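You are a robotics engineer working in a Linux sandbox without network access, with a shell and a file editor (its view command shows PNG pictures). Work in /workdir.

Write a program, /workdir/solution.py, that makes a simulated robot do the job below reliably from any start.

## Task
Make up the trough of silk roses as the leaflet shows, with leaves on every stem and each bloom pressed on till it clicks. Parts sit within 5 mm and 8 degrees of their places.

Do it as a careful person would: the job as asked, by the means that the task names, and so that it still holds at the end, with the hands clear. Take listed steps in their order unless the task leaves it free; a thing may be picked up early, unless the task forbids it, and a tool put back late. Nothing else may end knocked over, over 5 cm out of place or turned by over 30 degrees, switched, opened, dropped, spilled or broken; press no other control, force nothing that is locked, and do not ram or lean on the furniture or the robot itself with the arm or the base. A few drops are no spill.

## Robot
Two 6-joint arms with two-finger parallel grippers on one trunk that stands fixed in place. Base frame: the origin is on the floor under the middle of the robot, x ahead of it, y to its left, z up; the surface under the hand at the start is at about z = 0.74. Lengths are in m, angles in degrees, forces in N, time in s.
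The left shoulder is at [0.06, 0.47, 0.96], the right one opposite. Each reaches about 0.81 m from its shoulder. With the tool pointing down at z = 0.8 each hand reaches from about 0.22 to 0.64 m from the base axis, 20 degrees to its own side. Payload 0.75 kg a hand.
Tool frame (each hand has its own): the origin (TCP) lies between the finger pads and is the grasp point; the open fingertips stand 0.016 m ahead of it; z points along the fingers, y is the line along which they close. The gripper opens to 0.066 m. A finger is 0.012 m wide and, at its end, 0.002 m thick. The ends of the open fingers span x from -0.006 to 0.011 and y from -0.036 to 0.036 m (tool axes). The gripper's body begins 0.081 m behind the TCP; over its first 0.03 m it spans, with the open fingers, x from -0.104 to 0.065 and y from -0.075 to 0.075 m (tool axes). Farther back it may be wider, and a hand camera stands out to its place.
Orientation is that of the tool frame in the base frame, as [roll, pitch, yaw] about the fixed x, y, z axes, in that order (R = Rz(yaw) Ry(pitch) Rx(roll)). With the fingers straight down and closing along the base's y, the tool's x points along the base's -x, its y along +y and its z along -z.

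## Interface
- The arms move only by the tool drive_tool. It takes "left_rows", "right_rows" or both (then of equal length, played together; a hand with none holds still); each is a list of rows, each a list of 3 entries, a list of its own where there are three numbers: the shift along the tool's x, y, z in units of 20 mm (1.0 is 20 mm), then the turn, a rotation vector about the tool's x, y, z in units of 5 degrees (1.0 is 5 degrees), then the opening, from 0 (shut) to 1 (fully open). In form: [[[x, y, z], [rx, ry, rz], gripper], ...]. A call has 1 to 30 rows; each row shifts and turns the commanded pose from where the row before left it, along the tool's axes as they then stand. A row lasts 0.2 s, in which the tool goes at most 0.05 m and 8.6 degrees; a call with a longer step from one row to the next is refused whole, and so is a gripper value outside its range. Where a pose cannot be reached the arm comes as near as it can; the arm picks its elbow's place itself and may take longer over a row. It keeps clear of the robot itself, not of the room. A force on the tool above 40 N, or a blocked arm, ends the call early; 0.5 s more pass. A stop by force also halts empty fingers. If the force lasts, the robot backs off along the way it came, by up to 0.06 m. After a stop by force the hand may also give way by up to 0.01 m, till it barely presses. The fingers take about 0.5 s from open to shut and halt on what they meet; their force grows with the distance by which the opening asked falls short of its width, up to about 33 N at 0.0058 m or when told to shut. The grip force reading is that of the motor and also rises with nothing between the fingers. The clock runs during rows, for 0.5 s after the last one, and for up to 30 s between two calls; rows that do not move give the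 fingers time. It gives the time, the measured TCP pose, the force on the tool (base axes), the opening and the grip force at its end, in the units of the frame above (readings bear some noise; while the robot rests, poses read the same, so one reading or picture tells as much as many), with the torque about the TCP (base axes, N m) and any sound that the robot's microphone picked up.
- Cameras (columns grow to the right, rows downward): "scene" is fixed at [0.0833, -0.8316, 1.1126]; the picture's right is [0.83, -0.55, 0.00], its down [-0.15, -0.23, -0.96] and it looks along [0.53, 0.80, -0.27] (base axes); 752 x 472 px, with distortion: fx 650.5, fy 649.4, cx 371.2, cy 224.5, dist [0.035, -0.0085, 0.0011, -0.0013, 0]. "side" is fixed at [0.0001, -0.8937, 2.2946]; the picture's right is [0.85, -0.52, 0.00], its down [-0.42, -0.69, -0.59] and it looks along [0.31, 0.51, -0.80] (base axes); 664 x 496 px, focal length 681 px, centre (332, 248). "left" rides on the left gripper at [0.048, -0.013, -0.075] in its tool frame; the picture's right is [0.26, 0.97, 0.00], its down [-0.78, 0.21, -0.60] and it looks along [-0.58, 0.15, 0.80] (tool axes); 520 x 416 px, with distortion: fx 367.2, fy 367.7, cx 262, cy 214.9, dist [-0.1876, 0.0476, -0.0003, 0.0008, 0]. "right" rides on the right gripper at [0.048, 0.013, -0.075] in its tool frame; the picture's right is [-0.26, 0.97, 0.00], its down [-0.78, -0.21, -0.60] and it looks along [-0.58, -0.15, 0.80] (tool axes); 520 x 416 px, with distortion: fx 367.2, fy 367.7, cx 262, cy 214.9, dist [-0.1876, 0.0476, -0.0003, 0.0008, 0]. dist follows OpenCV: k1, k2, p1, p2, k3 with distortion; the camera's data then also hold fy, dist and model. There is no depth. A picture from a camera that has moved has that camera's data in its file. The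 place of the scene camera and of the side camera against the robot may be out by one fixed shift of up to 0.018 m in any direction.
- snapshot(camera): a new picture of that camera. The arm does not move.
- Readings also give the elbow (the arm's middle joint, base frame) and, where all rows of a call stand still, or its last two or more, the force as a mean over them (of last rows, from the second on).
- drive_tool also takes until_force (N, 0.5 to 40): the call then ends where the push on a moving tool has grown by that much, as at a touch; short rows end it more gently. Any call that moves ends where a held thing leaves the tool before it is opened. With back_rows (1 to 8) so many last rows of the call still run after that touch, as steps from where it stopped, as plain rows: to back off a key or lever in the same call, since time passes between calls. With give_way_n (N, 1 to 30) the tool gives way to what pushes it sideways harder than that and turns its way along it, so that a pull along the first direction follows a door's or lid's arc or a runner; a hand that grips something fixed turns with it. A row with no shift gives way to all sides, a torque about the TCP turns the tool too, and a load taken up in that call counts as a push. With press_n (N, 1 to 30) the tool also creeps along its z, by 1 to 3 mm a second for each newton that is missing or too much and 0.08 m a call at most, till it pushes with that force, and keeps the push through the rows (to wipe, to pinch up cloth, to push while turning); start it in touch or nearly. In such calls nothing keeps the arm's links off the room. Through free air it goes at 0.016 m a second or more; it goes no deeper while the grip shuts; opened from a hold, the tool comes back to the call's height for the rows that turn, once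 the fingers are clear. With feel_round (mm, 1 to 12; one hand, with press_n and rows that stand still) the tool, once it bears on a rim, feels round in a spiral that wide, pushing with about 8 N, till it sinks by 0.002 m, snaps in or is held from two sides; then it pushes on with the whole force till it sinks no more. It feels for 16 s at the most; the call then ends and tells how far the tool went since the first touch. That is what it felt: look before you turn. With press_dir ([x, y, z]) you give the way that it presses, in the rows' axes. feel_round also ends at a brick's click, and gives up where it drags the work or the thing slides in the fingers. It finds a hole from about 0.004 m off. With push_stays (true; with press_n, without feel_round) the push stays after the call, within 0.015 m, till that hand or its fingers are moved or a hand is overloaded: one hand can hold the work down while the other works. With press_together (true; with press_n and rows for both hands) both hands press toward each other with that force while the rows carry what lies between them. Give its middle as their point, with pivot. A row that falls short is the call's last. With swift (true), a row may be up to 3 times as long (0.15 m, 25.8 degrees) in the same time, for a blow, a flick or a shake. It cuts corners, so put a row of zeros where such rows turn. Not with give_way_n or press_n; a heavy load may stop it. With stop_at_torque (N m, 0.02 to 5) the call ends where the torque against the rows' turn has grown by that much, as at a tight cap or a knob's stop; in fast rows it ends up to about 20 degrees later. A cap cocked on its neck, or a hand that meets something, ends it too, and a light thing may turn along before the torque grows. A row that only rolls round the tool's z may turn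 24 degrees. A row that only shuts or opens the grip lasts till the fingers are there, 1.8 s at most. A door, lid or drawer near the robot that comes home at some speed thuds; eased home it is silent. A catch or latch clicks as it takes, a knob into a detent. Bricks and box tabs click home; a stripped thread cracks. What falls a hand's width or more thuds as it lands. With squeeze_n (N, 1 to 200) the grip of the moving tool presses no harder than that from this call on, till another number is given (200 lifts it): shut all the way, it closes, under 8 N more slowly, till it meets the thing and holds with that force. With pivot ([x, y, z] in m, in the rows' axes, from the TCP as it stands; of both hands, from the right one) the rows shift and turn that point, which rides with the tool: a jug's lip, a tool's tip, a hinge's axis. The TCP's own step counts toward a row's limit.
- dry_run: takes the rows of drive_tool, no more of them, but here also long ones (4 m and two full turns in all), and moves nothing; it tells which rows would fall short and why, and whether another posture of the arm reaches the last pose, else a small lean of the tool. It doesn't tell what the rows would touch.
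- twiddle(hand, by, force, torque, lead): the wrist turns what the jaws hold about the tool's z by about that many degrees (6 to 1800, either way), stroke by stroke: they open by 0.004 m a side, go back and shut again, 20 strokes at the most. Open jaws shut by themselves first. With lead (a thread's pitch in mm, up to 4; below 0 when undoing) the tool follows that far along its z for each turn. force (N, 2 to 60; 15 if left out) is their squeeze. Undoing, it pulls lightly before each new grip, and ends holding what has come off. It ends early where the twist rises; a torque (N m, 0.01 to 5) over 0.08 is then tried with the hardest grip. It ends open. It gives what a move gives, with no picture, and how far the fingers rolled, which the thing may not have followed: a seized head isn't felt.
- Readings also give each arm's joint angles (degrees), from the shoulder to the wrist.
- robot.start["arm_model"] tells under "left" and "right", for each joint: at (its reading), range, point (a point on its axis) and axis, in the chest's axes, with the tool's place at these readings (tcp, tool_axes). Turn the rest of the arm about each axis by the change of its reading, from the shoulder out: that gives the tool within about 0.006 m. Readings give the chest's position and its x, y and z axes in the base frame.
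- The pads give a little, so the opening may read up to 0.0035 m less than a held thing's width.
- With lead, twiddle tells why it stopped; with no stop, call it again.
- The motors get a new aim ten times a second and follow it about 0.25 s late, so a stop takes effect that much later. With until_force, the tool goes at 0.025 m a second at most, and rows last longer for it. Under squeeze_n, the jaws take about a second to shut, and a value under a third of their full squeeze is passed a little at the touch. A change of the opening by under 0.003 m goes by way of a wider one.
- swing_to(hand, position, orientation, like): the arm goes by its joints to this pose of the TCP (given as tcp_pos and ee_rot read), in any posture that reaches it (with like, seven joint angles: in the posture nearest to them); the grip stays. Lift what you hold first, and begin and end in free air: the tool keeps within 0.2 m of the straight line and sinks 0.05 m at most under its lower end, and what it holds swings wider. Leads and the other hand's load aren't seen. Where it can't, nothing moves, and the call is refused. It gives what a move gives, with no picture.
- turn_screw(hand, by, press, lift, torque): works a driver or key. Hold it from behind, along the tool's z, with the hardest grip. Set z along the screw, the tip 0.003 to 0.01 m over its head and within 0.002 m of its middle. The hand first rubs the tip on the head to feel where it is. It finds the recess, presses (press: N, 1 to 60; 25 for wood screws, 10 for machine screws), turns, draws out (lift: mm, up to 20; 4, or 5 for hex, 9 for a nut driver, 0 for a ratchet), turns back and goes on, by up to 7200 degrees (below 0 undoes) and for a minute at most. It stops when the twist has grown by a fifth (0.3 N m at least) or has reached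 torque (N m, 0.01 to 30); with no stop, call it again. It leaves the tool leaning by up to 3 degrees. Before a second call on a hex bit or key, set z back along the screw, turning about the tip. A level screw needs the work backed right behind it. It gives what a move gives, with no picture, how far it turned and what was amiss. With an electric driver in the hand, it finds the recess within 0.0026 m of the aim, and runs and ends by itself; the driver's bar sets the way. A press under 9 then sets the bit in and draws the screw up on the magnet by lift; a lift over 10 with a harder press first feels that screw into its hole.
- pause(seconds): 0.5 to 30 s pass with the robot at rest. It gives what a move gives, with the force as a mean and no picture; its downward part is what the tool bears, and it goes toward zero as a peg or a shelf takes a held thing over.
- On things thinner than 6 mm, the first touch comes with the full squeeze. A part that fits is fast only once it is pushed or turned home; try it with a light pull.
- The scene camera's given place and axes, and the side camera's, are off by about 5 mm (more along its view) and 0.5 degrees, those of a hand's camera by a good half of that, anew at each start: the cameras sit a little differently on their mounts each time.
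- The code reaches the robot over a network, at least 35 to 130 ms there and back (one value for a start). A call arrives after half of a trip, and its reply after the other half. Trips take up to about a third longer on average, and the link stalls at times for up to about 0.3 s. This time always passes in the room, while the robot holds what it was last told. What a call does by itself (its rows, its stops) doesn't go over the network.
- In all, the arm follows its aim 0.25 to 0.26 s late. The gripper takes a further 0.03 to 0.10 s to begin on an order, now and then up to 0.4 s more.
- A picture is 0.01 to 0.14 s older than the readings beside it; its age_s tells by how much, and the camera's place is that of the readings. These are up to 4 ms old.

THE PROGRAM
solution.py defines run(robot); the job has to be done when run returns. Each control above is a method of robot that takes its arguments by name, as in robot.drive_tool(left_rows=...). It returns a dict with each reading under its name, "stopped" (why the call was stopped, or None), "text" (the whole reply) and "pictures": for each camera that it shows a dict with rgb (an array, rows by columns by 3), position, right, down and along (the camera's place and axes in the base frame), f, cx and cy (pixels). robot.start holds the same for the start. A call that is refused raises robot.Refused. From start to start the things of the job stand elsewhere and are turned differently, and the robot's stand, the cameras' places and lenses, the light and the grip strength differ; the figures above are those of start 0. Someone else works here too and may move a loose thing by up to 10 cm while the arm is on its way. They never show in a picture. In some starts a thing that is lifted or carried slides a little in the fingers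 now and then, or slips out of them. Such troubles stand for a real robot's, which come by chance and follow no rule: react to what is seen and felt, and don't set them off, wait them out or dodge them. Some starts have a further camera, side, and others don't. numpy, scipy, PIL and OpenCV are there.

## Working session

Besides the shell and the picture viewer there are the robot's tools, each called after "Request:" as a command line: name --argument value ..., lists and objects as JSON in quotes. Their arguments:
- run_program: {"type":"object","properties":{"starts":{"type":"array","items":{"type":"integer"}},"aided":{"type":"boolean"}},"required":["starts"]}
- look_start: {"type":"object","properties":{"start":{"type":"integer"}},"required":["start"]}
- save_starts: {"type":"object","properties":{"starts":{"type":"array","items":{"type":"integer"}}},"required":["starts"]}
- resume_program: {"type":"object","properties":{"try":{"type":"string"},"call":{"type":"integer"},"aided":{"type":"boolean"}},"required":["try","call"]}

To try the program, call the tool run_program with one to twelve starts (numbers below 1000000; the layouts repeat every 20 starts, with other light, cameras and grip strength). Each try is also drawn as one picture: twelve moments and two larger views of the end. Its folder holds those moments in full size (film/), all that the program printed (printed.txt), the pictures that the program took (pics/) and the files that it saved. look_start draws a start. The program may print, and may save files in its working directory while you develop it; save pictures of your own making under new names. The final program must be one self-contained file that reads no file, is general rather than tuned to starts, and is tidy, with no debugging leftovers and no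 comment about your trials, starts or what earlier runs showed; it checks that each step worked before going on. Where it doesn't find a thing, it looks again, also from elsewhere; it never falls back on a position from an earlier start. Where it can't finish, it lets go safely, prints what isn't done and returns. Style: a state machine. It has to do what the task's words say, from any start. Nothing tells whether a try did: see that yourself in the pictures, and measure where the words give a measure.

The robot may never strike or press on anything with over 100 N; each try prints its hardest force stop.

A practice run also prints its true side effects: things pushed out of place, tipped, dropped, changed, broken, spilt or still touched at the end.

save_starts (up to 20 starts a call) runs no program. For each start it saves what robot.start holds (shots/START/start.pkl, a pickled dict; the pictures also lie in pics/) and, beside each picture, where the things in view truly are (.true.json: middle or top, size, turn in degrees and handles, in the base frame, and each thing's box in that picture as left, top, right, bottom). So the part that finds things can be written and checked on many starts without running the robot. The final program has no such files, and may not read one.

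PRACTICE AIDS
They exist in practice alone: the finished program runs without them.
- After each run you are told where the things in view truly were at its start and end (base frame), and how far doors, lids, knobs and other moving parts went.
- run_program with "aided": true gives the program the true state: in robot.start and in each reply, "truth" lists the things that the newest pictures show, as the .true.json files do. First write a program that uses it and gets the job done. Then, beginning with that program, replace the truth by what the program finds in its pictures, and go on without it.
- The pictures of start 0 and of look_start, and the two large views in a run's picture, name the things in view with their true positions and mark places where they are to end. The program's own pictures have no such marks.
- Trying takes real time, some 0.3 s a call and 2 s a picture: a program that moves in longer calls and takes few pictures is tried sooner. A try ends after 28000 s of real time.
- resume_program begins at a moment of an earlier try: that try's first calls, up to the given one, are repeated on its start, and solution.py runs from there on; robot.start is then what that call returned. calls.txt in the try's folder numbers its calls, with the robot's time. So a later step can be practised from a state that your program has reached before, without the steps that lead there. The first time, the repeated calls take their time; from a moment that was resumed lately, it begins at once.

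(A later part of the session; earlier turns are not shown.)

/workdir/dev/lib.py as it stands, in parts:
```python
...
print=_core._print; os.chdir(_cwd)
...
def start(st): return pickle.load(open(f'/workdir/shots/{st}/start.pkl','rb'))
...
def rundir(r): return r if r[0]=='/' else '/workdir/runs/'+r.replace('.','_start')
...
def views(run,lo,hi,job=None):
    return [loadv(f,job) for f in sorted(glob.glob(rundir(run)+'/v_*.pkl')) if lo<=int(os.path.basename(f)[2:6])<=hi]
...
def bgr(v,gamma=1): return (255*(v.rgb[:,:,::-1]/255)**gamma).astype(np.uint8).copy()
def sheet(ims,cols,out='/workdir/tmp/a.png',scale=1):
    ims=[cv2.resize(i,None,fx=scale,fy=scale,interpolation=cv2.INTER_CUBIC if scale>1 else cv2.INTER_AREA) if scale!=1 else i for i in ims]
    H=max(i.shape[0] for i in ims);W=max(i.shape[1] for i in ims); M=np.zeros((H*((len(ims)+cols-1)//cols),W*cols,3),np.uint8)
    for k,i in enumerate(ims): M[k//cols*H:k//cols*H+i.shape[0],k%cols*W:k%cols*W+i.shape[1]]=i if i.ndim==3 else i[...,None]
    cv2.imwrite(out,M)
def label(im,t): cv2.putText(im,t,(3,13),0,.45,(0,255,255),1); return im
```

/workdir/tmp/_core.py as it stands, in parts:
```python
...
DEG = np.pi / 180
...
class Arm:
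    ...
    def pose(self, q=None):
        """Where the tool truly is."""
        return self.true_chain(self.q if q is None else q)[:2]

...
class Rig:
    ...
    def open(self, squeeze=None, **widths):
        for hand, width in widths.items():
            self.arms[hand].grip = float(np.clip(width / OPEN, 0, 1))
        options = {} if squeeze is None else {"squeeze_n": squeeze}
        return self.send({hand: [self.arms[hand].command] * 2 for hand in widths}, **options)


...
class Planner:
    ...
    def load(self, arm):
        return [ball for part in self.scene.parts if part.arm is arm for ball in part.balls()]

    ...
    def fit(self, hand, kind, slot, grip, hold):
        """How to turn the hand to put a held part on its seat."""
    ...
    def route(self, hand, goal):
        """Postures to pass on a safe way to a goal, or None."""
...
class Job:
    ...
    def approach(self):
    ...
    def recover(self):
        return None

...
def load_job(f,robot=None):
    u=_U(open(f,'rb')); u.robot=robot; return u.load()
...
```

```bash
cd /workdir; cat src/j_job.py; cat dev/devbase.py dev/lib.py dev/fake.py dev/rep.sh dev/sv.py dev/crop.py
```

```text
# ---------------------------------------------------------------- the job

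TABLE = 0.74
# Joint angles (degrees) from which a hand's camera surveys the table from above, and from the side.
HIGH_LOOKS = [[49, -5, 115, 13, 37, 8], [6, -42, 145, 39, 60, 16], [46, 21, 74, -17, 74, 135], [-2, 26, 70, 20, 107, -2],
              [70, 18, 80, -14, 102, 26], [42, 28, 62, 4, 94, -26], [32, 33, 56, -9, 109, -58], [15, 43, 36, -3, 106, -120],
              [26, 36, 49, 12, 86, -99], [25, 36, 44, 25, 84, -118], [-3, -15, 125, 32, 48, -135], [22, -28, 133, -25, 55, -35]]
LOW_LOOKS = [[32, 5, 119, 10, 28, -15], [42, 2, 124, -46, 46, 86], [19, -10, 138, 0, 22, 0], [2, -3, 131, 45, 34, -70],
             [-12, -4, 130, 42, 32, -62], [6, -14, 138, -8, 16, 12]]
# The leaflet's steps after the holder: each kind from the ends of the row to its middle.
SORTS = {"stem": ("short", "medium", "long"), "whorl": ("leaf",) * 3, "bloom": ("cream", "red", "pink")}
STEPS = [(kind, sorts[min(slot, 5 - slot)], slot) for kind, sorts in SORTS.items() for slot in (0, 5, 1, 4, 2, 3)]
# Depths at which a part on its way home is checked, and the elevation from which the other hand watches.
STAGES = {"stem": (0.009, 0.025, 0.04), "whorl": (0.008, 0.02, 0.041), "bloom": (0.007, 0.012, 0.015, 0.018, 0.021)}
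WATCH = {"stem": 26, "whorl": 10, "bloom": 10}
# Offsets (ahead, aside) with which one try after the other aims.
NUDGES = 0.0015 * np.array([[0, 0], [0, 0], [1, 0], [-1, 0], [0, 1], [0, -1], [2, 0], [-2, 0]])


class Job:
    """The state machine: each state is a method that gives the name of the next."""

    def __init__(self, robot):
        self.rig = Rig(robot)
        self.scene = Scene(TABLE + 0.01)
        self.planner = Planner(self.rig, self.scene)
        self.steps = list(STEPS)
        self.part = self.plan = self.holds = self.spin = None
        self.seated, self.tries, self.troubles = False, 0, 0

    def work(self, state="survey"):
        while state:
            state = self.step(state)

    def step(self, state):
        try:
            return getattr(self, state)()
        except (Trouble, self.rig.robot.Refused) as trouble:
            print(f"{state}: {trouble}")
            self.troubles += 1
            return "recover" if self.troubles < 3 else None

    def both_views(self):
        return [self.rig.look(hand) for hand in HANDS]

    # ---- finding things

    def survey(self):
        rig, scene, views = self.rig, self.scene, []
        for hand in HANDS:
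            rig.anchor(hand)
        for postures in zip(HIGH_LOOKS + LOW_LOOKS, HIGH_LOOKS[6:] + HIGH_LOOKS[:6] + LOW_LOOKS):
            rig.play({hand: rig.sweep(hand, np.array(q) * DEG) for hand, q in zip(HANDS, postures)})
            views += self.both_views()
        landmarks = Landmarks(rig.arms, scene.board)
        misses = landmarks.calibrate(views)
        if len(misses) < 40 or np.median(misses) > 0.6:
            raise Trouble("the cameras' sightings don't agree")
        for view in views:
            view.place()
        scene.board = landmarks.board
        scene.trough = find_trough(views, scene.board)
        scene.holes = find_holder(views, scene.board + HOLDER_HEIGHT)
        scene.parts = find_parts(views, scene.board)
        scene.note_stands()
        if scene.trough is None or scene.holes is None:
            raise Trouble("the trough or the holder isn't found")
        return "grip_holder"

    # ---- the holder

    def holder_poses(self, holes, height=0.0):
        return {hand: raised(on_row(hold, holes), height) for hand, hold in self.holds.items()}

    def carry(self, holes, height, speed, free=True):
        self.rig.move(speed, free, **{hand: [pose] for hand, pose in self.holder_poses(holes, height).items()})

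    def held_holes(self):
        """Where the holes of the carried holder are by the hands' poses."""
        ends = [self.rig.arms[hand].pose()[0] - self.holds[hand][0][2] * UP for hand in HANDS]
        offsets = [self.holds[hand][0][0] for hand in HANDS]
        return row_of_holes(ends[0] + (ends[1] - ends[0]) * offsets[0] / (offsets[0] - offsets[1]), ends[0] - ends[1])

    def grip_holder(self):
        rig, scene = self.rig, self.scene
        self.holds = {}
        for hand in HANDS:
            choice = self.planner.holder_grip(hand)
            rig.arms[hand].grip = HOLDER_OPENING / OPEN
            self.planner.travel(hand, choice.posture)
            self.holds[hand] = choice.what
        scene.holes, count = adjust_row(self.both_views(), scene.holes, [0.005, 0.005, 0.0003])
        if count < 4:
            raise Trouble("the holder isn't where it was")
        self.carry(scene.holes, 0.025, 0.015)
        rig.settle(0.001, **self.holder_poses(scene.holes))
        rig.open(squeeze=30, left=0, right=0)
        if not all(0.034 < arm.width < 0.045 for arm in rig.arms.values()):
            raise Trouble("the hands missed the holder")
        self.carry(scene.holes, 0.078, 0.012, free=False)
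        return "seat_holder"

    def seat_holder(self):
        rig, scene = self.rig, self.scene
        self.carry(scene.trough, 0.056, 0.02)
        expected = self.held_holes()
        seen, count = adjust_row(self.both_views(), expected, [0.0005, 0.002, 0.002])
        goal = scene.trough + expected - seen + np.r_[NUDGES[self.tries % len(NUDGES)], 0]
        rig.settle(**self.holder_poses(goal, 0.043))
        for height in (0.028, 0.001):
            self.carry(goal, height, 0.005, free=False)
            if (self.held_holes() - goal)[:, 2].max() > height + 0.005:
                self.tries += 1
                self.carry(goal, 0.056, SLOW, free=False)
                raise Trouble("the holder catches on the trough")
        rig.open(left=HOLDER_OPENING, right=HOLDER_OPENING)
        self.carry(goal, 0.07, 0.015, free=False)
        self.holds = None
        scene.holes, count = adjust_row(self.both_views(), scene.trough, [0.002, 0.002, 0.002])
        if count < 4 or np.abs(scene.holes - scene.trough).max() > 0.004:
            raise Trouble("the holder isn't seated")
        self.seated, self.tries = True, 0
        return "choose"

    # ---- stems, whorls and blooms

    def choose(self):
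        if not self.steps:
            return "finish"
        kind, sort, slot = self.steps[0]
        parts = [part for part in self.scene.parts if (part.kind, part.sort, part.slot) == (kind, sort, None)]
        if not parts:
            raise Trouble(f"no {sort} {kind} is found")
        self.plan = self.planner.fetch(parts, slot)
        if self.plan.posture is None:
            raise Trouble(f"no {sort} {kind} can be reached")
        return "pick"

    def spot(self, part, view):
        """Make sure that a part is still in its place, and find that place finely."""
        if part.kind == "whorl":
            hubs = find_rings(view, "bore", part.base[2] + WHORL_HEIGHT, part.base, 0.01)
            if hubs:
                part.base = hubs[0] - WHORL_HEIGHT * UP
            return bool(hubs)
        return stand_up(part, [view], 0.045 if part.kind == "stem" else 0) > 0 or part.kind == "bloom"

    def grasp(self, hand, grip, dip, spin):
        """Bring the fingers to the part from a little way back, and shut them on it."""
        part, arm = self.part, self.rig.arms[hand]
        pose = tool_for(hold_of(part, grip, dip), *part.line(), spin)
        self.rig.move(0.012, **{hand: [backed(pose, 0.025)]})
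        self.rig.settle(0.0008, **{hand: pose})
        self.rig.open(squeeze=grip.squeeze, **{hand: 0})
        if not grip.widths[0] < arm.width < grip.widths[1]:
            raise Trouble(f"the {hand} hand missed the {part}")
        part.change_hands(arm, grip)
        part.base[1] = part.axis[1] = 0

    def check_hold(self):
        part = self.part
        if not part.grip.widths[0] < part.arm.width < part.grip.widths[1]:
            raise Trouble(f"the {part} has slipped")

    def pick(self):
        part, hand, grip, dip, spin, passing = self.plan.what
        arm = self.rig.arms[hand]
        arm.grip = grip.opening / OPEN
        self.planner.travel(hand, self.plan.posture)
        if not self.spot(part, self.rig.look(hand)):
            raise Trouble(f"the {part} isn't where it was")
        self.part = part
        self.grasp(hand, grip, dip, spin)
        self.rig.move(0.012, False, **{hand: [raised(arm.pose(), 0.05)]})
        self.check_hold()
        return "hand_over" if passing else "approach"

    def gauge(self, views):
        """Measure how the part lies in the fingers."""
        part = self.part
        seen = [sight for view in views for sight in sight_part(view, part, 0.006, 0.08, "base")]
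        if seen and part.kind != "whorl":
            tilt = 0.04 if part.kind == "stem" else 0.01
            adjust_part(part, seen, part.grip.height % part.length, [0.002, part.grip.play, 0.002], [tilt, 0.005, tilt])

    def hand_over(self):
        rig, planner, part = self.rig, self.planner, self.part
        giver, taker, grip, given = part.arm.hand, OTHER[part.arm.hand], GRIPS[part.kind][2], part.grip
        meeting = planner.meeting(part, self.steps[0][2])
        planner.travel(giver, meeting.posture)
        dip, spin, posture = meeting.what
        planner.travel(taker, planner.outlook(taker, part.line()[0] + grip.height / 2 * UP, 5, across=-spin).posture)
        self.gauge(self.both_views())
        rig.arms[taker].grip = grip.opening / OPEN
        planner.travel(taker, posture)
        self.gauge([rig.look(taker)])
        self.grasp(taker, grip, dip, spin)
        rig.open(**{giver: given.opening})
        rig.move(0.015, False, **{giver: [backed(rig.arms[giver].pose(), 0.07)]})
        self.check_hold()
        return "approach"

    def seat_pose(self, depth, nudge=(0, 0)):
        """The tool's pose that has the held part so deep in its seat."""
        kind, _, slot = self.steps[0]
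        axis = UP if kind == "stem" else self.scene.fitted("stem", slot).axis
        place = self.scene.mouth(kind, slot) - depth * axis + rot(UP * self.spin * DEG)[:, :2] @ nudge
        return tool_for((self.part.base, self.part.axis), place, axis, self.spin)

    def approach(self):
        part, planner, (kind, _, slot) = self.part, self.planner, self.steps[0]
        arm, watcher = part.arm, OTHER[part.arm.hand]
        choice = planner.fit(arm.hand, kind, slot, part.grip, (part.base, part.axis))
        planner.travel(arm.hand, choice.posture)
        self.spin = choice.what
        home = self.seat_pose(TRAVEL[kind])
        room = [arm.balls(arm.solve(*pose)[0], part.grip.opening) for pose in (home, backed(home))]
        outlook = planner.outlook(watcher, self.scene.mouth(kind, slot) + 0.012 * UP, WATCH[kind], self.spin,
                                  [self.scene.fitted("stem", slot)], np.vstack(room))
        self.rig.arms[watcher].grip = 1.0
        planner.travel(watcher, outlook.posture)
        return "align"

    def sight_stem(self, stem, views, end="top"):
        """Measure how a stem stands in its hole; gives the sightings."""
        seen = [sight for view in views for sight in sight_part(view, stem, 0.005, 0.03, end, HOLE_DEPTH + 0.003)]
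        if seen:
            adjust_part(stem, seen, HOLE_DEPTH / 2, [0.0005, 0.0005, 0.001], [0.015] * 3)
        return seen

    def align(self):
        scene, (kind, _, slot) = self.scene, self.steps[0]
        self.check_hold()
        views = self.both_views()
        if kind == "stem":
            scene.holes, seen = adjust_row(views, scene.holes, [0.0007, 0.0007, 0.0003])
        else:
            seen = self.sight_stem(scene.fitted("stem", slot), views)
        if not seen:
            raise Trouble(f"the seat of the {self.part} isn't seen")
        self.gauge(views)
        self.rig.settle(**{self.part.arm.hand: self.seat_pose(-0.004, NUDGES[self.tries % len(NUDGES)])})
        return "press"

    def press(self):
        rig, part, (kind, _, slot) = self.rig, self.part, self.steps[0]
        hand, nudge = part.arm.hand, NUDGES[self.tries % len(NUDGES)]
        rig.sounds.clear()
        for depth in STAGES[kind]:
            rig.move(0.0035, False, **{hand: [self.seat_pose(depth, nudge)]})
            reached = (self.scene.mouth(kind, slot) - part.line()[0])[2]
            if kind == "bloom" and rig.heard("snap", "click"):
                return "release"
            if reached < min(depth, TRAVEL[kind]) - 0.005:
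                break
        else:
            if kind != "bloom":
                return "release"
        rig.move(SLOW, False, **{hand: [self.seat_pose(-HOVER)]})
        self.tries += 1
        if self.tries >= len(NUDGES):
            raise Trouble(f"the {part} won't go home")
        return "align"

    def release(self):
        rig, scene, part, (kind, _, slot) = self.rig, self.scene, self.part, self.steps[0]
        arm, grip = part.arm, part.grip
        base = part.line()[0]
        upright = np.r_[scene.holes[slot][:2], base[2]]
        rig.settle(0.0008, **{arm.hand: tool_for((part.base, part.axis), upright, UP, self.spin)})
        rig.open(**{arm.hand: grip.opening})
        part.change_hands(None)
        part.slot = slot
        stem = scene.fitted("stem", slot)
        stem.put(scene.holes[slot] - HOLE_DEPTH * UP, UP)
        rig.move(0.012, False, **{arm.hand: [backed(arm.pose())]})
        self.part = None
        return "verify"

    def verify(self):
        scene, (kind, _, slot) = self.scene, self.steps[0]
        stem, part, views = scene.fitted("stem", slot), scene.fitted(kind, slot), self.both_views()
        if not self.sight_stem(stem, views, None if kind == "bloom" else "top"):
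            raise Trouble(f"the {stem} isn't seen in its hole")
        if part is not stem:
            part.put(stem.base + (stem.length - TRAVEL[kind]) * stem.axis, stem.axis)
        self.steps.pop(0)
        self.tries = self.troubles = 0
        return "choose"

    def recover(self):
        return None

    def finish(self):
        for hand in HANDS:
            self.rig.arms[hand].grip = 1.0
            self.planner.travel(hand, REST)
        return None


def run(robot):
    Job(robot).work()


# ================= development wrapper (not part of the final program)
import pickle, time, os, traceback, io
np.set_printoptions(precision=4, suppress=True, linewidth=200)
_LOG=open('log.txt','w')
def say(*a): _print(*a,file=_LOG,flush=True)
_print=print
def print(*a): say('PRINT',*a)
def mm(v): return (np.asarray(v)*1e3).round(1)
def which():
    return int(os.getcwd().split('start')[-1].split('_')[0])
class Spy:
    """Wraps the robot: counts calls, keeps the last truth."""
    def __init__(s,robot):
        s.r=robot; s.start=robot.start; s.n=0; s.truth={}; s.t=0; s.Refused=robot.Refused; s.t0=time.time()
    def __getattr__(s,name):
        def f(**kw):
            try: r=getattr(s.r,name)(**kw)
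            finally: s.n+=1
            if name!='snapshot':
                s.t=r.get('t',s.t)
                ex=[l for l in r['text'].split('\n') if l and not any(l.startswith(k) for k in('t:','left_','right_','chest','left joints allow','right joints allow'))]
                if r['stopped'] or (ex and name!='dry_run'): say('   call',s.n,name,'t',r.get('t'),'|',r['stopped'],'|',ex)
            s.truth=r.get('truth') or s.truth
            return r
        return f
_KEEP=('Job','Rig','Arm','Part','Scene','Planner','Grip','Choice','View')
class _P(pickle.Pickler):
    def persistent_id(s,o):
        if isinstance(o,Spy): return 'robot'
        if isinstance(o,type) and o.__name__ in _KEEP: return o.__name__
    def reducer_override(s,o):
        if type(o).__name__ in _KEEP:
            if isinstance(o,tuple): return (type(o),tuple(o))
            return (object.__new__,(type(o),),o.__dict__)
        return NotImplemented
class _U(pickle.Unpickler):
    def persistent_load(s,k): return s.robot if k=='robot' else globals()[k]
def load_job(f,robot=None):
    u=_U(open(f,'rb')); u.robot=robot; return u.load()
def things(job):
    T=job.rig.robot.truth; return T.get('things',[]) if isinstance(T,dict) else T
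def truth_of(job,part):
    b,a=part.line(); c=b+a*part.length/2
    L=[t for t in things(job) if part.kind in t['name'].split()[-1]]
    if not L: return ''
    t=min(L,key=lambda t:np.linalg.norm(t['centre']-c)); d=t['centre']-c
    return f"true-est {mm(d)} tilt {t['tilt']}/{angle_between(a,UP):.1f}" if np.linalg.norm(d)<.04 else 'no truth'
_look=Rig.look; _state=['']
def look(rig,hand):
    v=_look(rig,hand); v.call=rig.robot.n
    pickle.dump(dict(hand=hand,png=cv2.imencode('.jpg',v.rgb[:,:,::-1].astype(np.uint8),[1,98,cv2.IMWRITE_JPEG_SAMPLING_FACTOR,cv2.IMWRITE_JPEG_SAMPLING_FACTOR_444])[1] if JPEG else None,rgb=None if JPEG else v.rgb.astype(np.uint8),K=v.K,dist=v.dist,q=v.q,p=v.p,R=v.R,width=v.width,qs={h:a.q for h,a in rig.arms.items()},widths={h:a.width for h,a in rig.arms.items()},truth=rig.robot.truth,call=rig.robot.n),open(f'v_{rig.robot.n:04d}_{_state[0]}_{hand}.pkl','wb')); return v
Rig.look=look; JPEG=True
def align_frame(job):
    """aided runs: turn and shift the calibrated frame on to the true one so that truth can be compared"""
    S=job.scene
    if S.trough is None or S.holes is None: return
    P0=np.array([[.46,.01+(k-2.5)*.06,.8043] for k in range(6)]+[[.47,y,.749] for y in(.405,.33,.255)]+[[.44,y,.749] for y in(-.235,-.31,-.385)])
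    P=np.vstack([S.holes]+[p.base for p in S.parts if p.kind=='whorl']); d=np.linalg.norm(P[None]-P0[:,None],axis=2); ok=d.min(1)<.015; P=P[d.argmin(1)][ok]; P0=P0[ok]; a=P-P.mean(0); b=P0-P0.mean(0)
    yaw=np.arctan2((a[:,0]*b[:,1]-a[:,1]*b[:,0]).sum(),(a[:,:2]*b[:,:2]).sum()); G=rot(UP*yaw); t=P0.mean(0)-G@P.mean(0)
    say('frame',round(yaw/DEG,2),mm(t))
    for arm in job.rig.arms.values():
        p=G@arm.pose()[0]+t; arm.error[0]+=yaw*arm.axes[0][2]; arm.error[FOOT_SHIFT]+=p-arm.pose()[0]
    S.board+=t[2]; S.trough=S.trough@G.T+t; S.stands[:,:3]=S.stands[:,:3]@G.T+t
    if S.holes is not None: S.holes=S.holes@G.T+t
    for p in S.parts: p.base=G@p.base+t
_step=Job.step; STOP=lambda job,state: False
def step(job,state):
    R=job.rig.robot; _state[0]=state
    with open(f's_{R.n:04d}_{state}.pkl','wb') as f: _P(f).dump(job)
    if STOP(job,state): return None
    c0=time.process_time(); n0=R.n; st=job.steps[0] if job.steps and job.seated else ''
    nxt=_step(job,state); info=''
    if state=='survey':
        align_frame(job); S=job.scene; info=f'board {S.board:.4f} trough {mm(S.trough[[0,5],:2].ravel()) if S.trough is not None else None} '+' '.join(f'{p.sort}({p.base[0]*1e3:.0f},{p.base[1]*1e3:.0f})' for p in S.parts)
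    elif state=='choose' and nxt=='pick': w=job.plan.what; info=f'{st} cost {job.plan.cost:.1f} from {w[0].base[:2].round(3)} {w[1]} dip {w[3]} spin {w[4]:.0f} pass {w[5]} q {(job.plan.posture/DEG).round()}'
    elif state=='seat_holder': info=f'{mm((job.scene.holes-job.scene.trough)[[0,5]].ravel())}'
    elif state=='approach' and nxt=='align': info=f'spin {job.spin:.0f} '+' '.join(str((a.q/DEG).round()) for a in job.rig.arms.values())
    elif state=='verify':
        p=job.scene.fitted('stem',st[2]); info=f'top off {mm(p.base+p.length*p.axis-job.scene.holes[st[2]]-(p.length-HOLE_DEPTH)*UP)} {truth_of(job,p)} | {truth_of(job,job.scene.fitted(st[0],st[2])) if st[0]!="stem" else ""}'
    elif job.part is not None and job.part.arm is not None:
        p=job.part; g=p.grip; dip=np.arctan2(-p.axis[2],-p.axis[0])/DEG
        info=f'w {p.arm.width} hold {mm(p.base+g.height%p.length*p.axis-g.point)} dip {dip:.1f} '+(truth_of(job,p) if state=='align' else '')
        if state=='press': info+=f' depth {mm((job.scene.mouth(st[0],st[2])-p.line()[0]))}'
    say(f'{n0} {state}->{nxt} t={R.t:.0f} cpu {time.process_time()-c0:.1f} {info}')
    return nxt
Job.step=step
RESUME=None
def run(robot):
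    try:
        spy=Spy(robot)
        if RESUME:
            f=RESUME() if callable(RESUME) else RESUME; job=load_job(f,spy); n,state=os.path.basename(f)[2:-4].split('_',1); spy.n=int(n); job.rig.take(robot.start); job.work(state)
        else: job=Job(spy); job.work()
        _print('left',len(job.steps),'t',spy.t); say('END left',len(job.steps),'t',spy.t,'wall',round(time.time()-spy.t0))
    except Exception: say(traceback.format_exc()); _print('EXC',traceback.format_exc()[-100:])
import glob,pickle,time,sys,os
os.makedirs('/workdir/tmp/off',exist_ok=True); _cwd=os.getcwd(); os.chdir('/workdir/tmp/off')
_src=''.join(open(f).read() for f in sorted(glob.glob('/workdir/src/[a-y]_*.py')))+open('/workdir/dev/devbase.py').read()
open('/workdir/tmp/_core.py','w').write(_src); sys.path.insert(0,'/workdir/tmp')
import _core
from _core import *
print=_core._print; os.chdir(_cwd)
np.set_printoptions(precision=4,suppress=True,linewidth=200)
def start(st): return pickle.load(open(f'/workdir/shots/{st}/start.pkl','rb'))
def loadv(f,job=None):
    d=pickle.load(open(f,'rb')); v=View.__new__(View)
    v.rgb=(d['rgb'] if d.get('rgb') is not None else cv2.imdecode(d['png'],1)[:,:,::-1]).astype(np.float32); v.K,v.dist,v.q,v.p,v.R,v.width=d['K'],d['dist'],d['q'],d['p'],d['R'],d['width']; v.d=d; v.hand=d['hand']; v.name=os.path.basename(f)[2:-4]
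    if job: v.arm=job.rig.arms[v.hand]; v.place()
    return v
def rundir(r): return r if r[0]=='/' else '/workdir/runs/'+r.replace('.','_start')
def state_at(run,n):
    """the last saved state at or before call n"""
    fs=[f for f in sorted(glob.glob(rundir(run)+'/s_*.pkl'),key=lambda f:(os.path.basename(f)[:6],os.path.getmtime(f))) if int(os.path.basename(f)[2:6])<=n]
    return load_job(fs[-1])
def views(run,lo,hi,job=None):
    return [loadv(f,job) for f in sorted(glob.glob(rundir(run)+'/v_*.pkl')) if lo<=int(os.path.basename(f)[2:6])<=hi]
def loadrun(run,mark='cal'):
    S=pickle.load(open(f'{run}/state_{mark}.pkl','rb')); arms={h:Arm(S['start'],h) for h in HANDS}
    for h in HANDS: arms[h].error=S['arms'][h]['error']
    V={}
    for f in sorted(glob.glob(f'{run}/v_*.pkl')):
        v=loadv(f); v.arm=arms[v.hand]; v.place(); V[os.path.basename(f)[2:-4]]=v
    return arms,V
def bgr(v,gamma=1): return (255*(v.rgb[:,:,::-1]/255)**gamma).astype(np.uint8).copy()
def sheet(ims,cols,out='/workdir/tmp/a.png',scale=1):
    ims=[cv2.resize(i,None,fx=scale,fy=scale,interpolation=cv2.INTER_CUBIC if scale>1 else cv2.INTER_AREA) if scale!=1 else i for i in ims]
    H=max(i.shape[0] for i in ims);W=max(i.shape[1] for i in ims); M=np.zeros((H*((len(ims)+cols-1)//cols),W*cols,3),np.uint8)
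    for k,i in enumerate(ims): M[k//cols*H:k//cols*H+i.shape[0],k%cols*W:k%cols*W+i.shape[1]]=i if i.ndim==3 else i[...,None]
    cv2.imwrite(out,M)
def label(im,t): cv2.putText(im,t,(3,13),0,.45,(0,255,255),1); return im
"""Kinematic stand-in: runs the job from a saved state with the pictures bypassed."""
from lib import *
import _core as C
class Fake:
    class Refused(Exception): pass
    def __init__(s,job):
        import copy
        s.job=job; s.A={h:copy.deepcopy(a) for h,a in job.rig.arms.items()}; s.t=0; s.start={}; s.worst={}
    def reply(s,text=''):
        r=dict(t=round(s.t,1),stopped=None,text=text,truth=[])
        for h,a in s.A.items():
            p,R=a.chain(a.q)[:2]; q=np.zeros(7); q[JOINTS]=a.q/DEG; w=a.grip*.066; J=s.job
            if a.grip==0:
                if J.holds: w=.04
                elif J.part.kind=='bloom': w=.011 if R[2,2]>0 else .048
                else: w=.004 if J.part.kind=='stem' else .012
            r.update({h+'_tcp_pos':p,h+'_ee_rot':Rotation.from_matrix(R).as_euler('xyz',degrees=True),h+'_joint angles':q,h+'_gripper_width':w,h+'_wrist_force':[0,0,0],h+'_grip_force':0})
        return r
    def go(s,a,p,R):
        c,e=a.solve(p,R,a.command,true=False); assert e<.003,('reach',a.hand,p)
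        if np.abs(c-a.command).max()>25*DEG: say('joint jump',a.hand,(a.command/DEG).round(),(c/DEG).round())
        a.command=c; a.commanded=p,R
        for _ in range(2): a.q=np.clip(a.q,c-a.lead(a.q,np.ones(6)),c-a.lead(a.q,-np.ones(6)))
    def drive_tool(s,left_rows=None,right_rows=None,**kw):
        n=len(left_rows or right_rows); assert n<=30
        for k in range(n):
            for h,rows in(('left',left_rows),('right',right_rows)):
                if not rows: continue
                a=s.A[h]; d,w,g=rows[k]; assert np.linalg.norm(d)<=2.5 and np.linalg.norm(w)<=1.72; p,R=a.commanded; s.go(a,p+R@d*.02,R@rot(np.array(w)*5*DEG)); a.grip=g
        s.t+=.2*n+.6; return s.reply()
    def swing_to(s,hand,position,orientation,like=None):
        a=s.A[hand]; a.command=np.array(like)[JOINTS]*DEG; s.go(a,np.array(position),Rotation.from_euler('xyz',orientation,degrees=True).as_matrix()); return s.reply()
    def pause(s,seconds): return s.reply()
def bypass():
    C.Rig.look=lambda rig,h:None; C.adjust_row=lambda v,h,s:(h,6); C.Job.spot=lambda *a:True; C.Job.gauge=lambda *a:None; C.Job.sight_stem=lambda *a:[1]
    C.Rig.heard=lambda rig,*w:'snap' in w and rig.robot.r.job.part.line()[0][2]<rig.robot.r.job.scene.mouth('bloom',rig.robot.r.job.steps[0][2])[2]-.01
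if __name__=='__main__':
    f=sorted(glob.glob(rundir(sys.argv[1])+f'/s_{int(sys.argv[2]):04d}_*'))[0]; job=load_job(f); os.chdir('/workdir/tmp/off'); [os.remove(x) for x in glob.glob('s_*')]
    job.scene.parts=[p for p in job.scene.parts if not(p.kind=='bloom' and p.base[1]>0)]; job.scene.note_stands()
    job.rig.robot=Spy(Fake(job)); bypass()
    try: job.work(os.path.basename(f)[7:-4])
    finally: os.system('grep -v "align->\\|press->\\|release->\\|verify->" /workdir/tmp/off/log.txt | cut -c1-150')
#!/bin/bash
# rep.sh RUN : troubles of every start of a run
for d in $(ls -d /workdir/runs/$1_start* | sort -t t -k3 -n); do echo "== ${d##*/} $(tail -1 $d/log.txt | cut -c1-80)"; grep "PRINT\|   call \|press->align\|Error" $d/log.txt | grep -v "heard: snap'\]" | cut -c1-${2:-160} | head -${3:-12}; done
"""sheet of views: sv.py run lo hi [cols] [scale]"""
from lib import *
V=views(sys.argv[1],int(sys.argv[2]),int(sys.argv[3])); sheet([label(bgr(v),v.name) for v in V],int(sys.argv[4]) if len(sys.argv)>4 else 2,scale=float(sys.argv[5]) if len(sys.argv)>5 else 1); print(len(V))
from lib import *
def patch(v,c,half=(.03,.03),step=.0003,up=UP):
    sight=unit(c-v.p); side=unit(cross(up,-sight)); 
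    pts=c+np.arange(half[1],-half[1],-step)[:,None,None]*up+np.outer(np.arange(-half[0],half[0],step),side)
    return np.uint8(255*(v.sample(pts)/255)**.7)[:,:,::-1].copy()
def cross_at(im,col=(0,0,255)):
    h,w=im.shape[:2]; im[h//2,:w//2-20]=col; im[h//2,w//2+20:]=col; im[:h//2-20:2,w//2]=col; im[h//2+20::2,w//2]=col; return im
```

```bash
cd /workdir; dev/rep.sh 018 200 14; ls runs/018_start6 | head -20; tail -30 runs/018_start6/log.txt | cut -c1-220
```

```text
== 018_start6 END left 2 t 1040.7 wall 1792
PRINT align: the seat of the pink bloom isn't seen
== 018_start7 END left 2 t 1050.8 wall 1842
399 press->align t=717 cpu 0.0 w 0.0116 hold [ 0.3  0.  -0.2] dip 42.1  depth [ -1.7   0.1 -33.5]
407 press->align t=729 cpu 0.0 w 0.0116 hold [ 0.3  0.  -0.2] dip 42.1  depth [ -0.   -0.7 -35.8]
415 press->align t=740 cpu 0.0 w 0.0116 hold [ 0.3  0.  -0.2] dip 42.1  depth [  0.5  -0.4 -34.8]
PRINT align: the seat of the pink bloom isn't seen
== 018_start8 END left 2 t 1101.7 wall 1896
PRINT align: the seat of the pink bloom isn't seen
== 018_start9 END left 13 t 428.4 wall 814
PRINT approach: it found no way there; nothing moved
== 018_start12 END left 13 t 441.0 wall 853
PRINT approach: it found no way there; nothing moved
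== 018_start13 END left 8 t 691.9 wall 1320
191 press->align t=364 cpu 0.0 w 0.0046 hold [-1.6  0.4  0.6] dip 20.6  depth [ -0.1   0.4 -33.4]
PRINT pick: the leaf whorl isn't where it was
calls.txt
film
film.png
log.txt
pics
printed.txt
s_0000_survey.pkl
s_0056_grip_holder.pkl
s_0065_seat_holder.pkl
s_0078_choose.pkl
s_0078_pick.pkl
s_0088_approach.pkl
s_0090_align.pkl
s_0094_press.pkl
s_0097_release.pkl
s_0100_verify.pkl
s_0102_choose.pkl
s_0102_pick.pkl
s_0110_hand_over.pkl
s_0126_approach.pkl
470 align->press t=856 cpu 0.1 w 0.0511 hold [-0.9 -4.  -0.5] dip 58.0 true-est [-0.4  0.3 -1.6] tilt 5/0.3
   call 475 drive_tool t 858.5 | None | ['heard: snap']
474 press->release t=858 cpu 0.0 w 0.0511 hold [-0.9 -4.  -0.5] dip 58.0  depth [ 1.  -1.2  7.4]
475 release->verify t=868 cpu 0.1 
481 verify->choose t=868 cpu 0.0 top off [-1.3 -0.7 -0. ] true-est [-1.1  0.8 -1.2] tilt 2/0.6 | true-est [-1.4  3.1  0.8] tilt 2/0.6
483 choose->pick t=868 cpu 0.5 ('bloom', 'red', 1) cost 9.1 from [ 0.537 -0.39 ] right dip 50 spin 40 pass True q [  -2.   20.  120.   68.   27. -108.]
483 pick->hand_over t=882 cpu 0.2 w 0.0451 hold [-0.9  0.  -1.2] dip 50.3 
490 hand_over->approach t=915 cpu 1.5 w 0.0107 hold [-1.3  0.   0.6] dip -12.0 
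504 approach->align t=922 cpu 0.3 spin 5 [ 51.  46.  79.  58. -69. -44.] [ 30.  38.  59.  44.  55. -71.]
506 align->press t=925 cpu 0.1 w 0.0107 hold [-2.6 -0.6  2.2] dip -12.1 true-est [-1.7  0.4 -1.2] tilt 3/0.4
   call 510 drive_tool t 927.6 | None | ['heard: snap']
509 press->release t=928 cpu 0.0 w 0.0107 hold [-2.6 -0.6  2.2] dip -12.1  depth [0.1 1.6 6.8]
510 release->verify t=936 cpu 0.0 
515 verify->choose t=936 cpu 0.0 top off [ 1.2 -0.3 -0. ] true-est [-0.6 -0.5 -1.6] tilt 2/0.6 | true-est [ 0.4 -0.3  0.5] tilt 2/0.6
517 choose->pick t=936 cpu 0.4 ('bloom', 'red', 4) cost 1.2 from [ 0.62  -0.312] right dip 50 spin 66 pass False q [  2.  40.  82.  45.  50. -96.]
517 pick->approach t=950 cpu 0.2 w 0.0507 hold [2.1 0.  1.2] dip 49.8 
524 approach->align t=964 cpu 0.4 spin 47 [ 69.  44.  47. -50.  68.  74.] [ 36.  37.  51.   6.  54. -17.]
528 align->press t=971 cpu 0.1 w 0.0507 hold [-0.1  1.5 -0.4] dip 49.9 no truth
   call 536 drive_tool t 975.9 | None | ['heard: snap']
534 press->release t=976 cpu 0.0 w 0.0503 hold [-0.1  1.5 -0.4] dip 49.9  depth [-0.3 -2.4  7. ]
536 release->verify t=984 cpu 0.0 
541 verify->choose t=984 cpu 0.0 top off [ 0.1  2.4 -0. ] true-est [ 0.3 -0.5 -1.3] tilt 1/1.0 | no truth
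543 choose->pick t=984 cpu 0.5 ('bloom', 'pink', 2) cost 7.6 from [ 0.621 -0.389] right dip 50 spin 38 pass True q [ -1.  31. 100.  53.  30. -89.]
543 pick->hand_over t=998 cpu 0.2 w 0.0503 hold [ 0.   0.  -0.4] dip 49.9 
550 hand_over->approach t=1033 cpu 1.7 w 0.0104 hold [-0.6  0.  -0.3] dip -11.9 
564 approach->align t=1041 cpu 0.3 spin 1 [ 53.  50.  66.  60. -62. -52.] [ 26.  42.  47.  44.  67. -71.]
PRINT align: the seat of the pink bloom isn't seen
566 align->recover t=1041 cpu 0.0 w 0.0104 hold [-0.6  0.  -0.3] dip -11.9 no truth
568 recover->None t=1041 cpu 0.0 w 0.0104 hold [-0.6  0.  -0.3] dip -11.9 
END left 2 t 1040.7 wall 1792
```

View /workdir/start0/pics/000_scene.png

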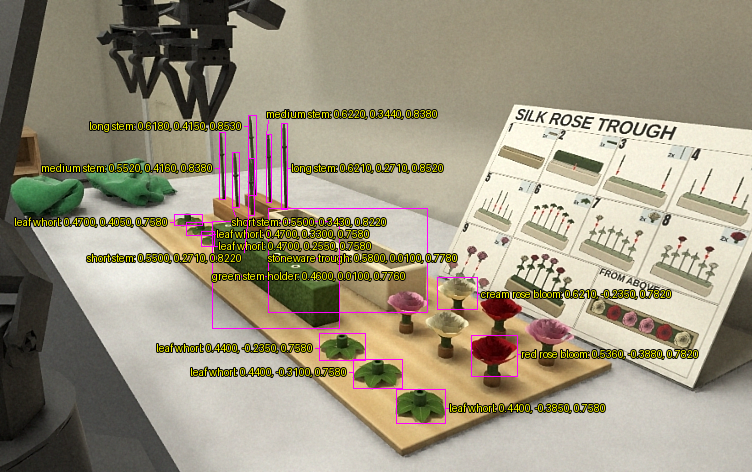

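```bash
cd /workdir/dev; cat > lf.py <<'E'
from lib import *
ims=[]
for s in range(20):
    im=start(s)['pictures']['scene']['rgb'][:,:,::-1]
    ims.append(label(im[60:420,400:752].copy(),str(s)))
sheet(ims,5,scale=0.8)
E
python lf.py; ls ../shots/0 ../shots/0/pics; python - <<'E'
import json,glob
d=json.load(open(glob.glob('/workdir/shots/0/pics/*scene*.true.json')[0])); print(json.dumps(d)[:1500])
E
```

```text
../shots/0:
pics
start.pkl

../shots/0/pics:
000_left.json
000_left.png
000_left.true.json
000_right.json
000_right.png
000_right.true.json
000_scene.json
000_scene.png
000_scene.true.json
000_side.json
000_side.png
000_side.true.json
{"time_s": 0.0, "things": [{"name": "stoneware trough", "centre": [0.58, 0.01, 0.778], "size": [0.376, 0.068, 0.058], "yaw": -90.0, "tilt": 0, "foot_top_z": [0.749, 0.807], "box": [268, 208, 427, 312]}, {"name": "green stem holder", "centre": [0.46, 0.01, 0.776], "size": [0.35, 0.04, 0.055], "yaw": -90.0, "tilt": 0, "foot_top_z": [0.749, 0.804], "box": [212, 221, 339, 328]}, {"name": "short stem", "centre": [0.55, 0.343, 0.822], "size": [0.011, 0.011, 0.139], "yaw": -90.0, "tilt": 0, "foot_top_z": [0.753, 0.892], "box": [232, 152, 239, 207]}, {"name": "leaf whorl", "centre": [0.47, 0.405, 0.758], "size": [0.053, 0.053, 0.018], "yaw": -90.0, "tilt": 0, "foot_top_z": [0.749, 0.767], "box": [174, 214, 202, 225]}, {"name": "medium stem", "centre": [0.552, 0.416, 0.838], "size": [0.011, 0.011, 0.169], "yaw": -90.0, "tilt": 1, "foot_top_z": [0.753, 0.922], "box": [219, 132, 225, 199]}, {"name": "leaf whorl", "centre": [0.47, 0.33, 0.758], "size": [0.053, 0.053, 0.018], "yaw": -73.0, "tilt": 0, "foot_top_z": [0.749, 0.767], "box": [186, 222, 212, 235]}, {"name": "long stem", "centre": [0.618, 0.415, 0.853], "size": [0.011, 0.011, 0.199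], "yaw": -90.0, "tilt": 1, "foot_top_z": [0.753, 0.952], "box": [248, 115, 256, 195]}, {"name": "leaf whorl", "centre": [0.47, 0.255, 0.758], "size": [0.053, 0.053, 0.018], "yaw": -56.0, "tilt": 0, "foot_top_z": [0.749, 0.767], "box": [201, 231, 214, 246]}, {"name": "long stem", "centre": [0.621, 0.271, 0.852], "size": [0.011, 0.011, 0.199], "yaw": -9
```

View /workdir/tmp/a.png

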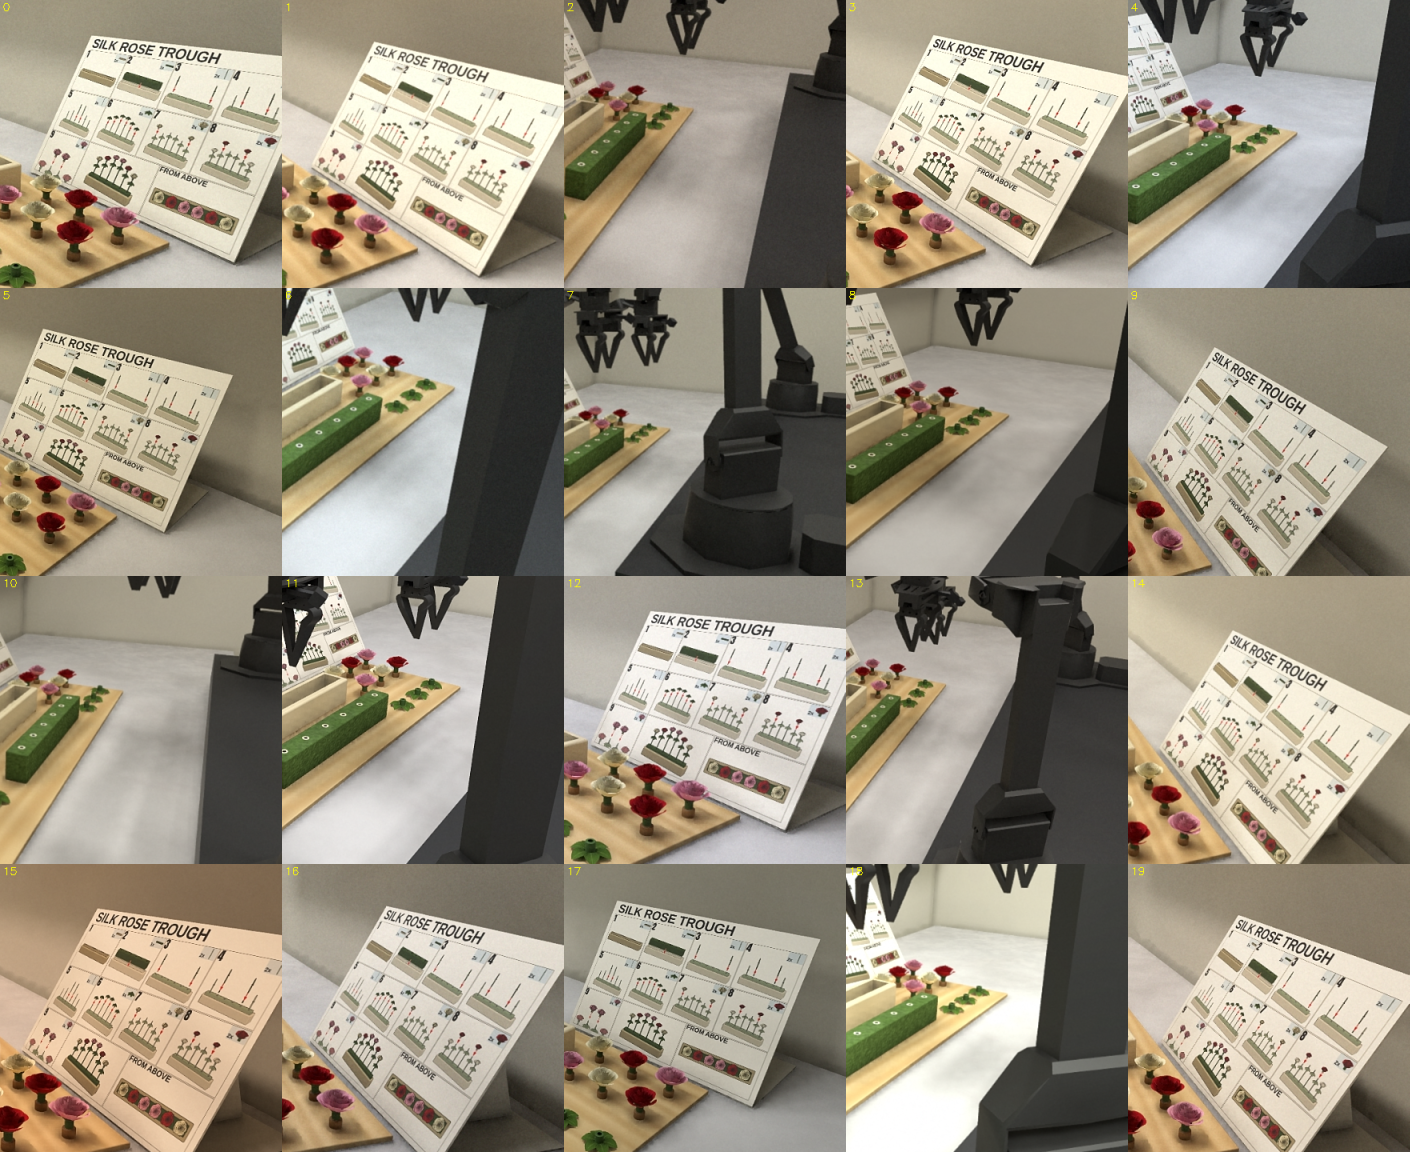

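```bash
cd /workdir/dev; cat > s4.py <<'E'
from lib import *
ims=[]
for run,lo,hi in(('018.6',566,567),('018.6',506,507),('018.6',528,529)):
    for v in views(run,lo-1,hi+1): ims.append(label(bgr(v),v.name))
print([i.shape for i in ims]); sheet(ims[:6],2)
E
python s4.py; ls ../runs/018_start6 | grep v_ | tail -12
```

```text
[(416, 520, 3), (416, 520, 3), (416, 520, 3), (416, 520, 3), (416, 520, 3), (416, 520, 3)]
v_0517_verify_right.pkl
v_0519_pick_right.pkl
v_0529_align_left.pkl
v_0530_align_right.pkl
v_0542_verify_left.pkl
v_0543_verify_right.pkl
v_0545_pick_right.pkl
v_0554_hand_over_left.pkl
v_0555_hand_over_right.pkl
v_0559_hand_over_left.pkl
v_0567_align_left.pkl
v_0568_align_right.pkl
```

View /workdir/tmp/a.png

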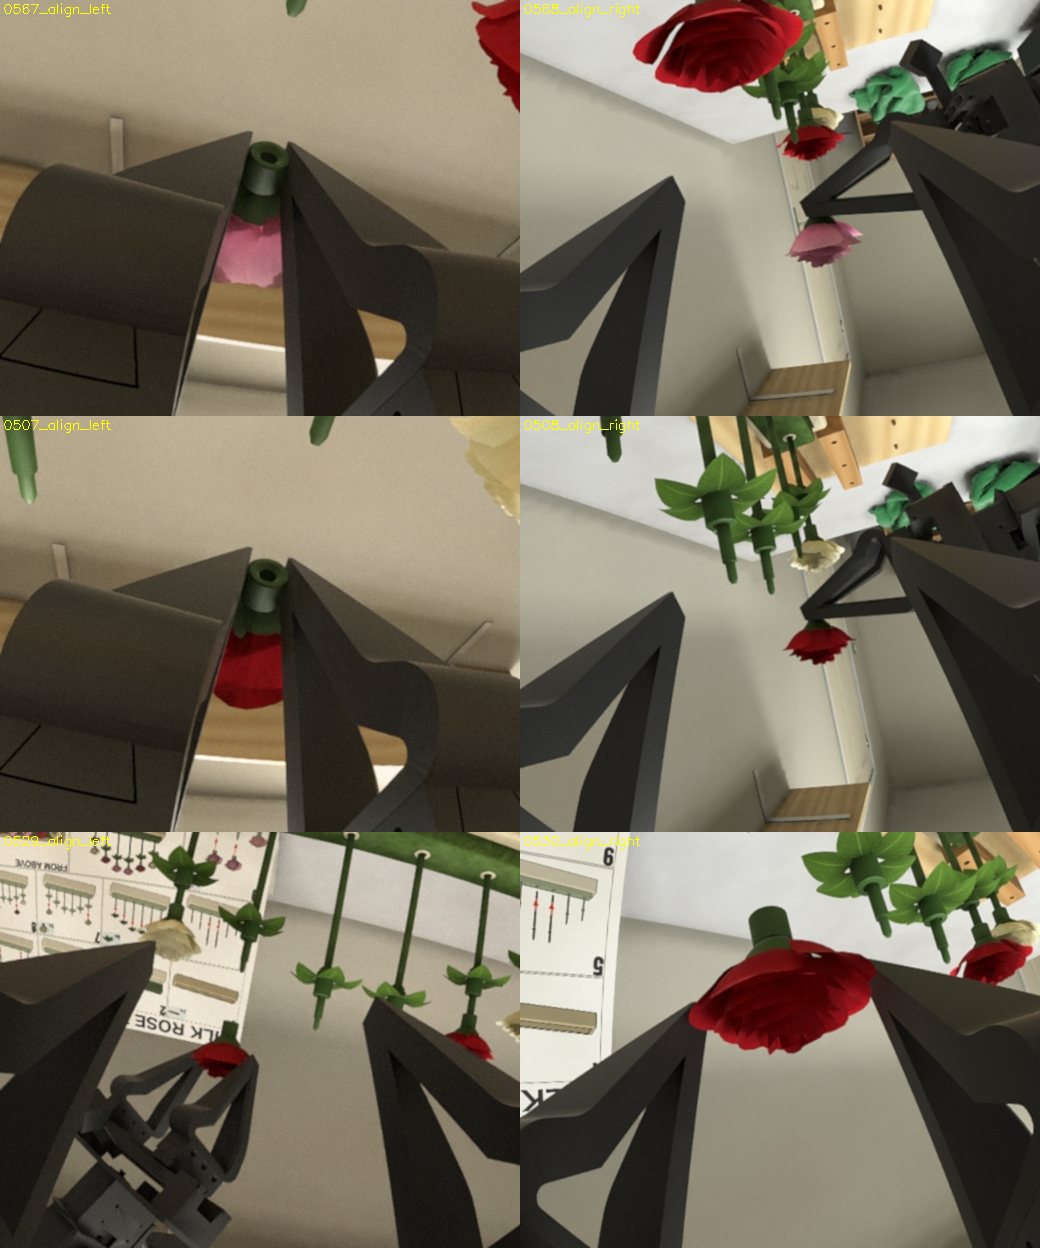

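```bash
cd /workdir/dev; tail -8 ../runs/018_start9/log.txt | cut -c1-200; tail -6 ../runs/018_start9/calls.txt | cut -c1-400;  cat > d1.py <<'E'
from lib import *
import _core as C
for run in ('018.9','018.12'):
    fs=sorted(glob.glob(rundir(run)+'/s_*approach.pkl')); job=load_job(fs[-1]); part=job.part; arm=part.arm; kind,_,slot=job.steps[0]
    ch=job.planner.fit(arm.hand,kind,slot,part.grip,(part.base,part.axis)); print(run,arm.hand,kind,slot,ch.cost,ch.what,(ch.posture/DEG).round(),'from',(arm.q/DEG).round())
    print([ (q/DEG).round() for q in job.planner.route(arm.hand,ch.posture)])
    fs=sorted(glob.glob(rundir(run)+'/s_*recover.pkl')); job=load_job(fs[-1])
    for a in job.rig.arms.values(): print(a.hand,(a.q/DEG).round(1),(a.command/DEG).round(1),a.pose()[0],a.commanded[0])
E
python d1.py
```

```text
222 release->verify t=410 cpu 0.0 
225 verify->choose t=410 cpu 0.1 top off [ 1.4 -0.8 -1. ] true-est [0.1 0.3 0.6] tilt 0/0.3 | 
227 choose->pick t=410 cpu 0.7 ('stem', 'long', 3) cost 1.1 from [0.621 0.271] left dip 22 spin -9 pass False q [ 28.  31. 118.  21. -40. -12.]
227 pick->approach t=424 cpu 0.2 w 0.005 hold [0.9 0.  0.5] dip 22.0 
PRINT approach: it found no way there; nothing moved
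234 approach->recover t=428 cpu 1.2 w 0.005 hold [0.9 0.  0.5] dip 22.0 
236 recover->None t=428 cpu 0.0 w 0.005 hold [0.9 0.  0.5] dip 22.0 
END left 13 t 428.4 wall 814
230 416.4 s drive_tool
231 418.8 s drive_tool
232 420.2 s drive_tool
233 421.3 s drive_tool
234 423.9 s drive_tool
235 428.4 s drive_tool
018.9 left stem 3 0.8586060842161903 -13.158410500648031 [ 55.  52.  55. -80.  38.  91.] from [ 26.  32. 106.  27. -30. -20.]
[array([ 29.,   2., 108.,  96., -18., -93.]), array([ 55.,  52.,  55., -80.,  38.,  91.])]
left [ 33.3  10.   99.1  67.2  -8.6 -62.3] [41.6 25.1 80.9  8.3  9.8 -0.9] [0.5734 0.1874 1.0907] [0.5426 0.0353 1.0366]
right [ 35.7  29.8  81.8  23.6  37.7 -38.9] [ 35.7  28.4  81.7  23.8  37.4 -38.9] [ 0.507  -0.0895  0.9198] [ 0.5086 -0.0874  0.9336]
018.12 left stem 3 0.8939177593733239 -13.391285567391321 [ 52.  51.  57. -73.  36.  91.] from [ 23.  32. 107.  32. -30. -19.]
[array([ 25.,   1., 108., 106., -17., -96.]), array([ 52.,  51.,  57., -73.,  36.,  91.])]
left [ 29.8   9.4  99.3  77.   -8.1 -65.8] [39.  24.6 81.9 16.7  9.3 -2.8] [0.5751 0.1901 1.0918] [0.5572 0.0558 1.0373]
right [ 36.   28.2  84.   23.1  35.7 -37.6] [ 36.1  27.   83.7  23.3  35.4 -37.6] [ 0.5054 -0.0921  0.9224] [ 0.5055 -0.0887  0.9377]
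```

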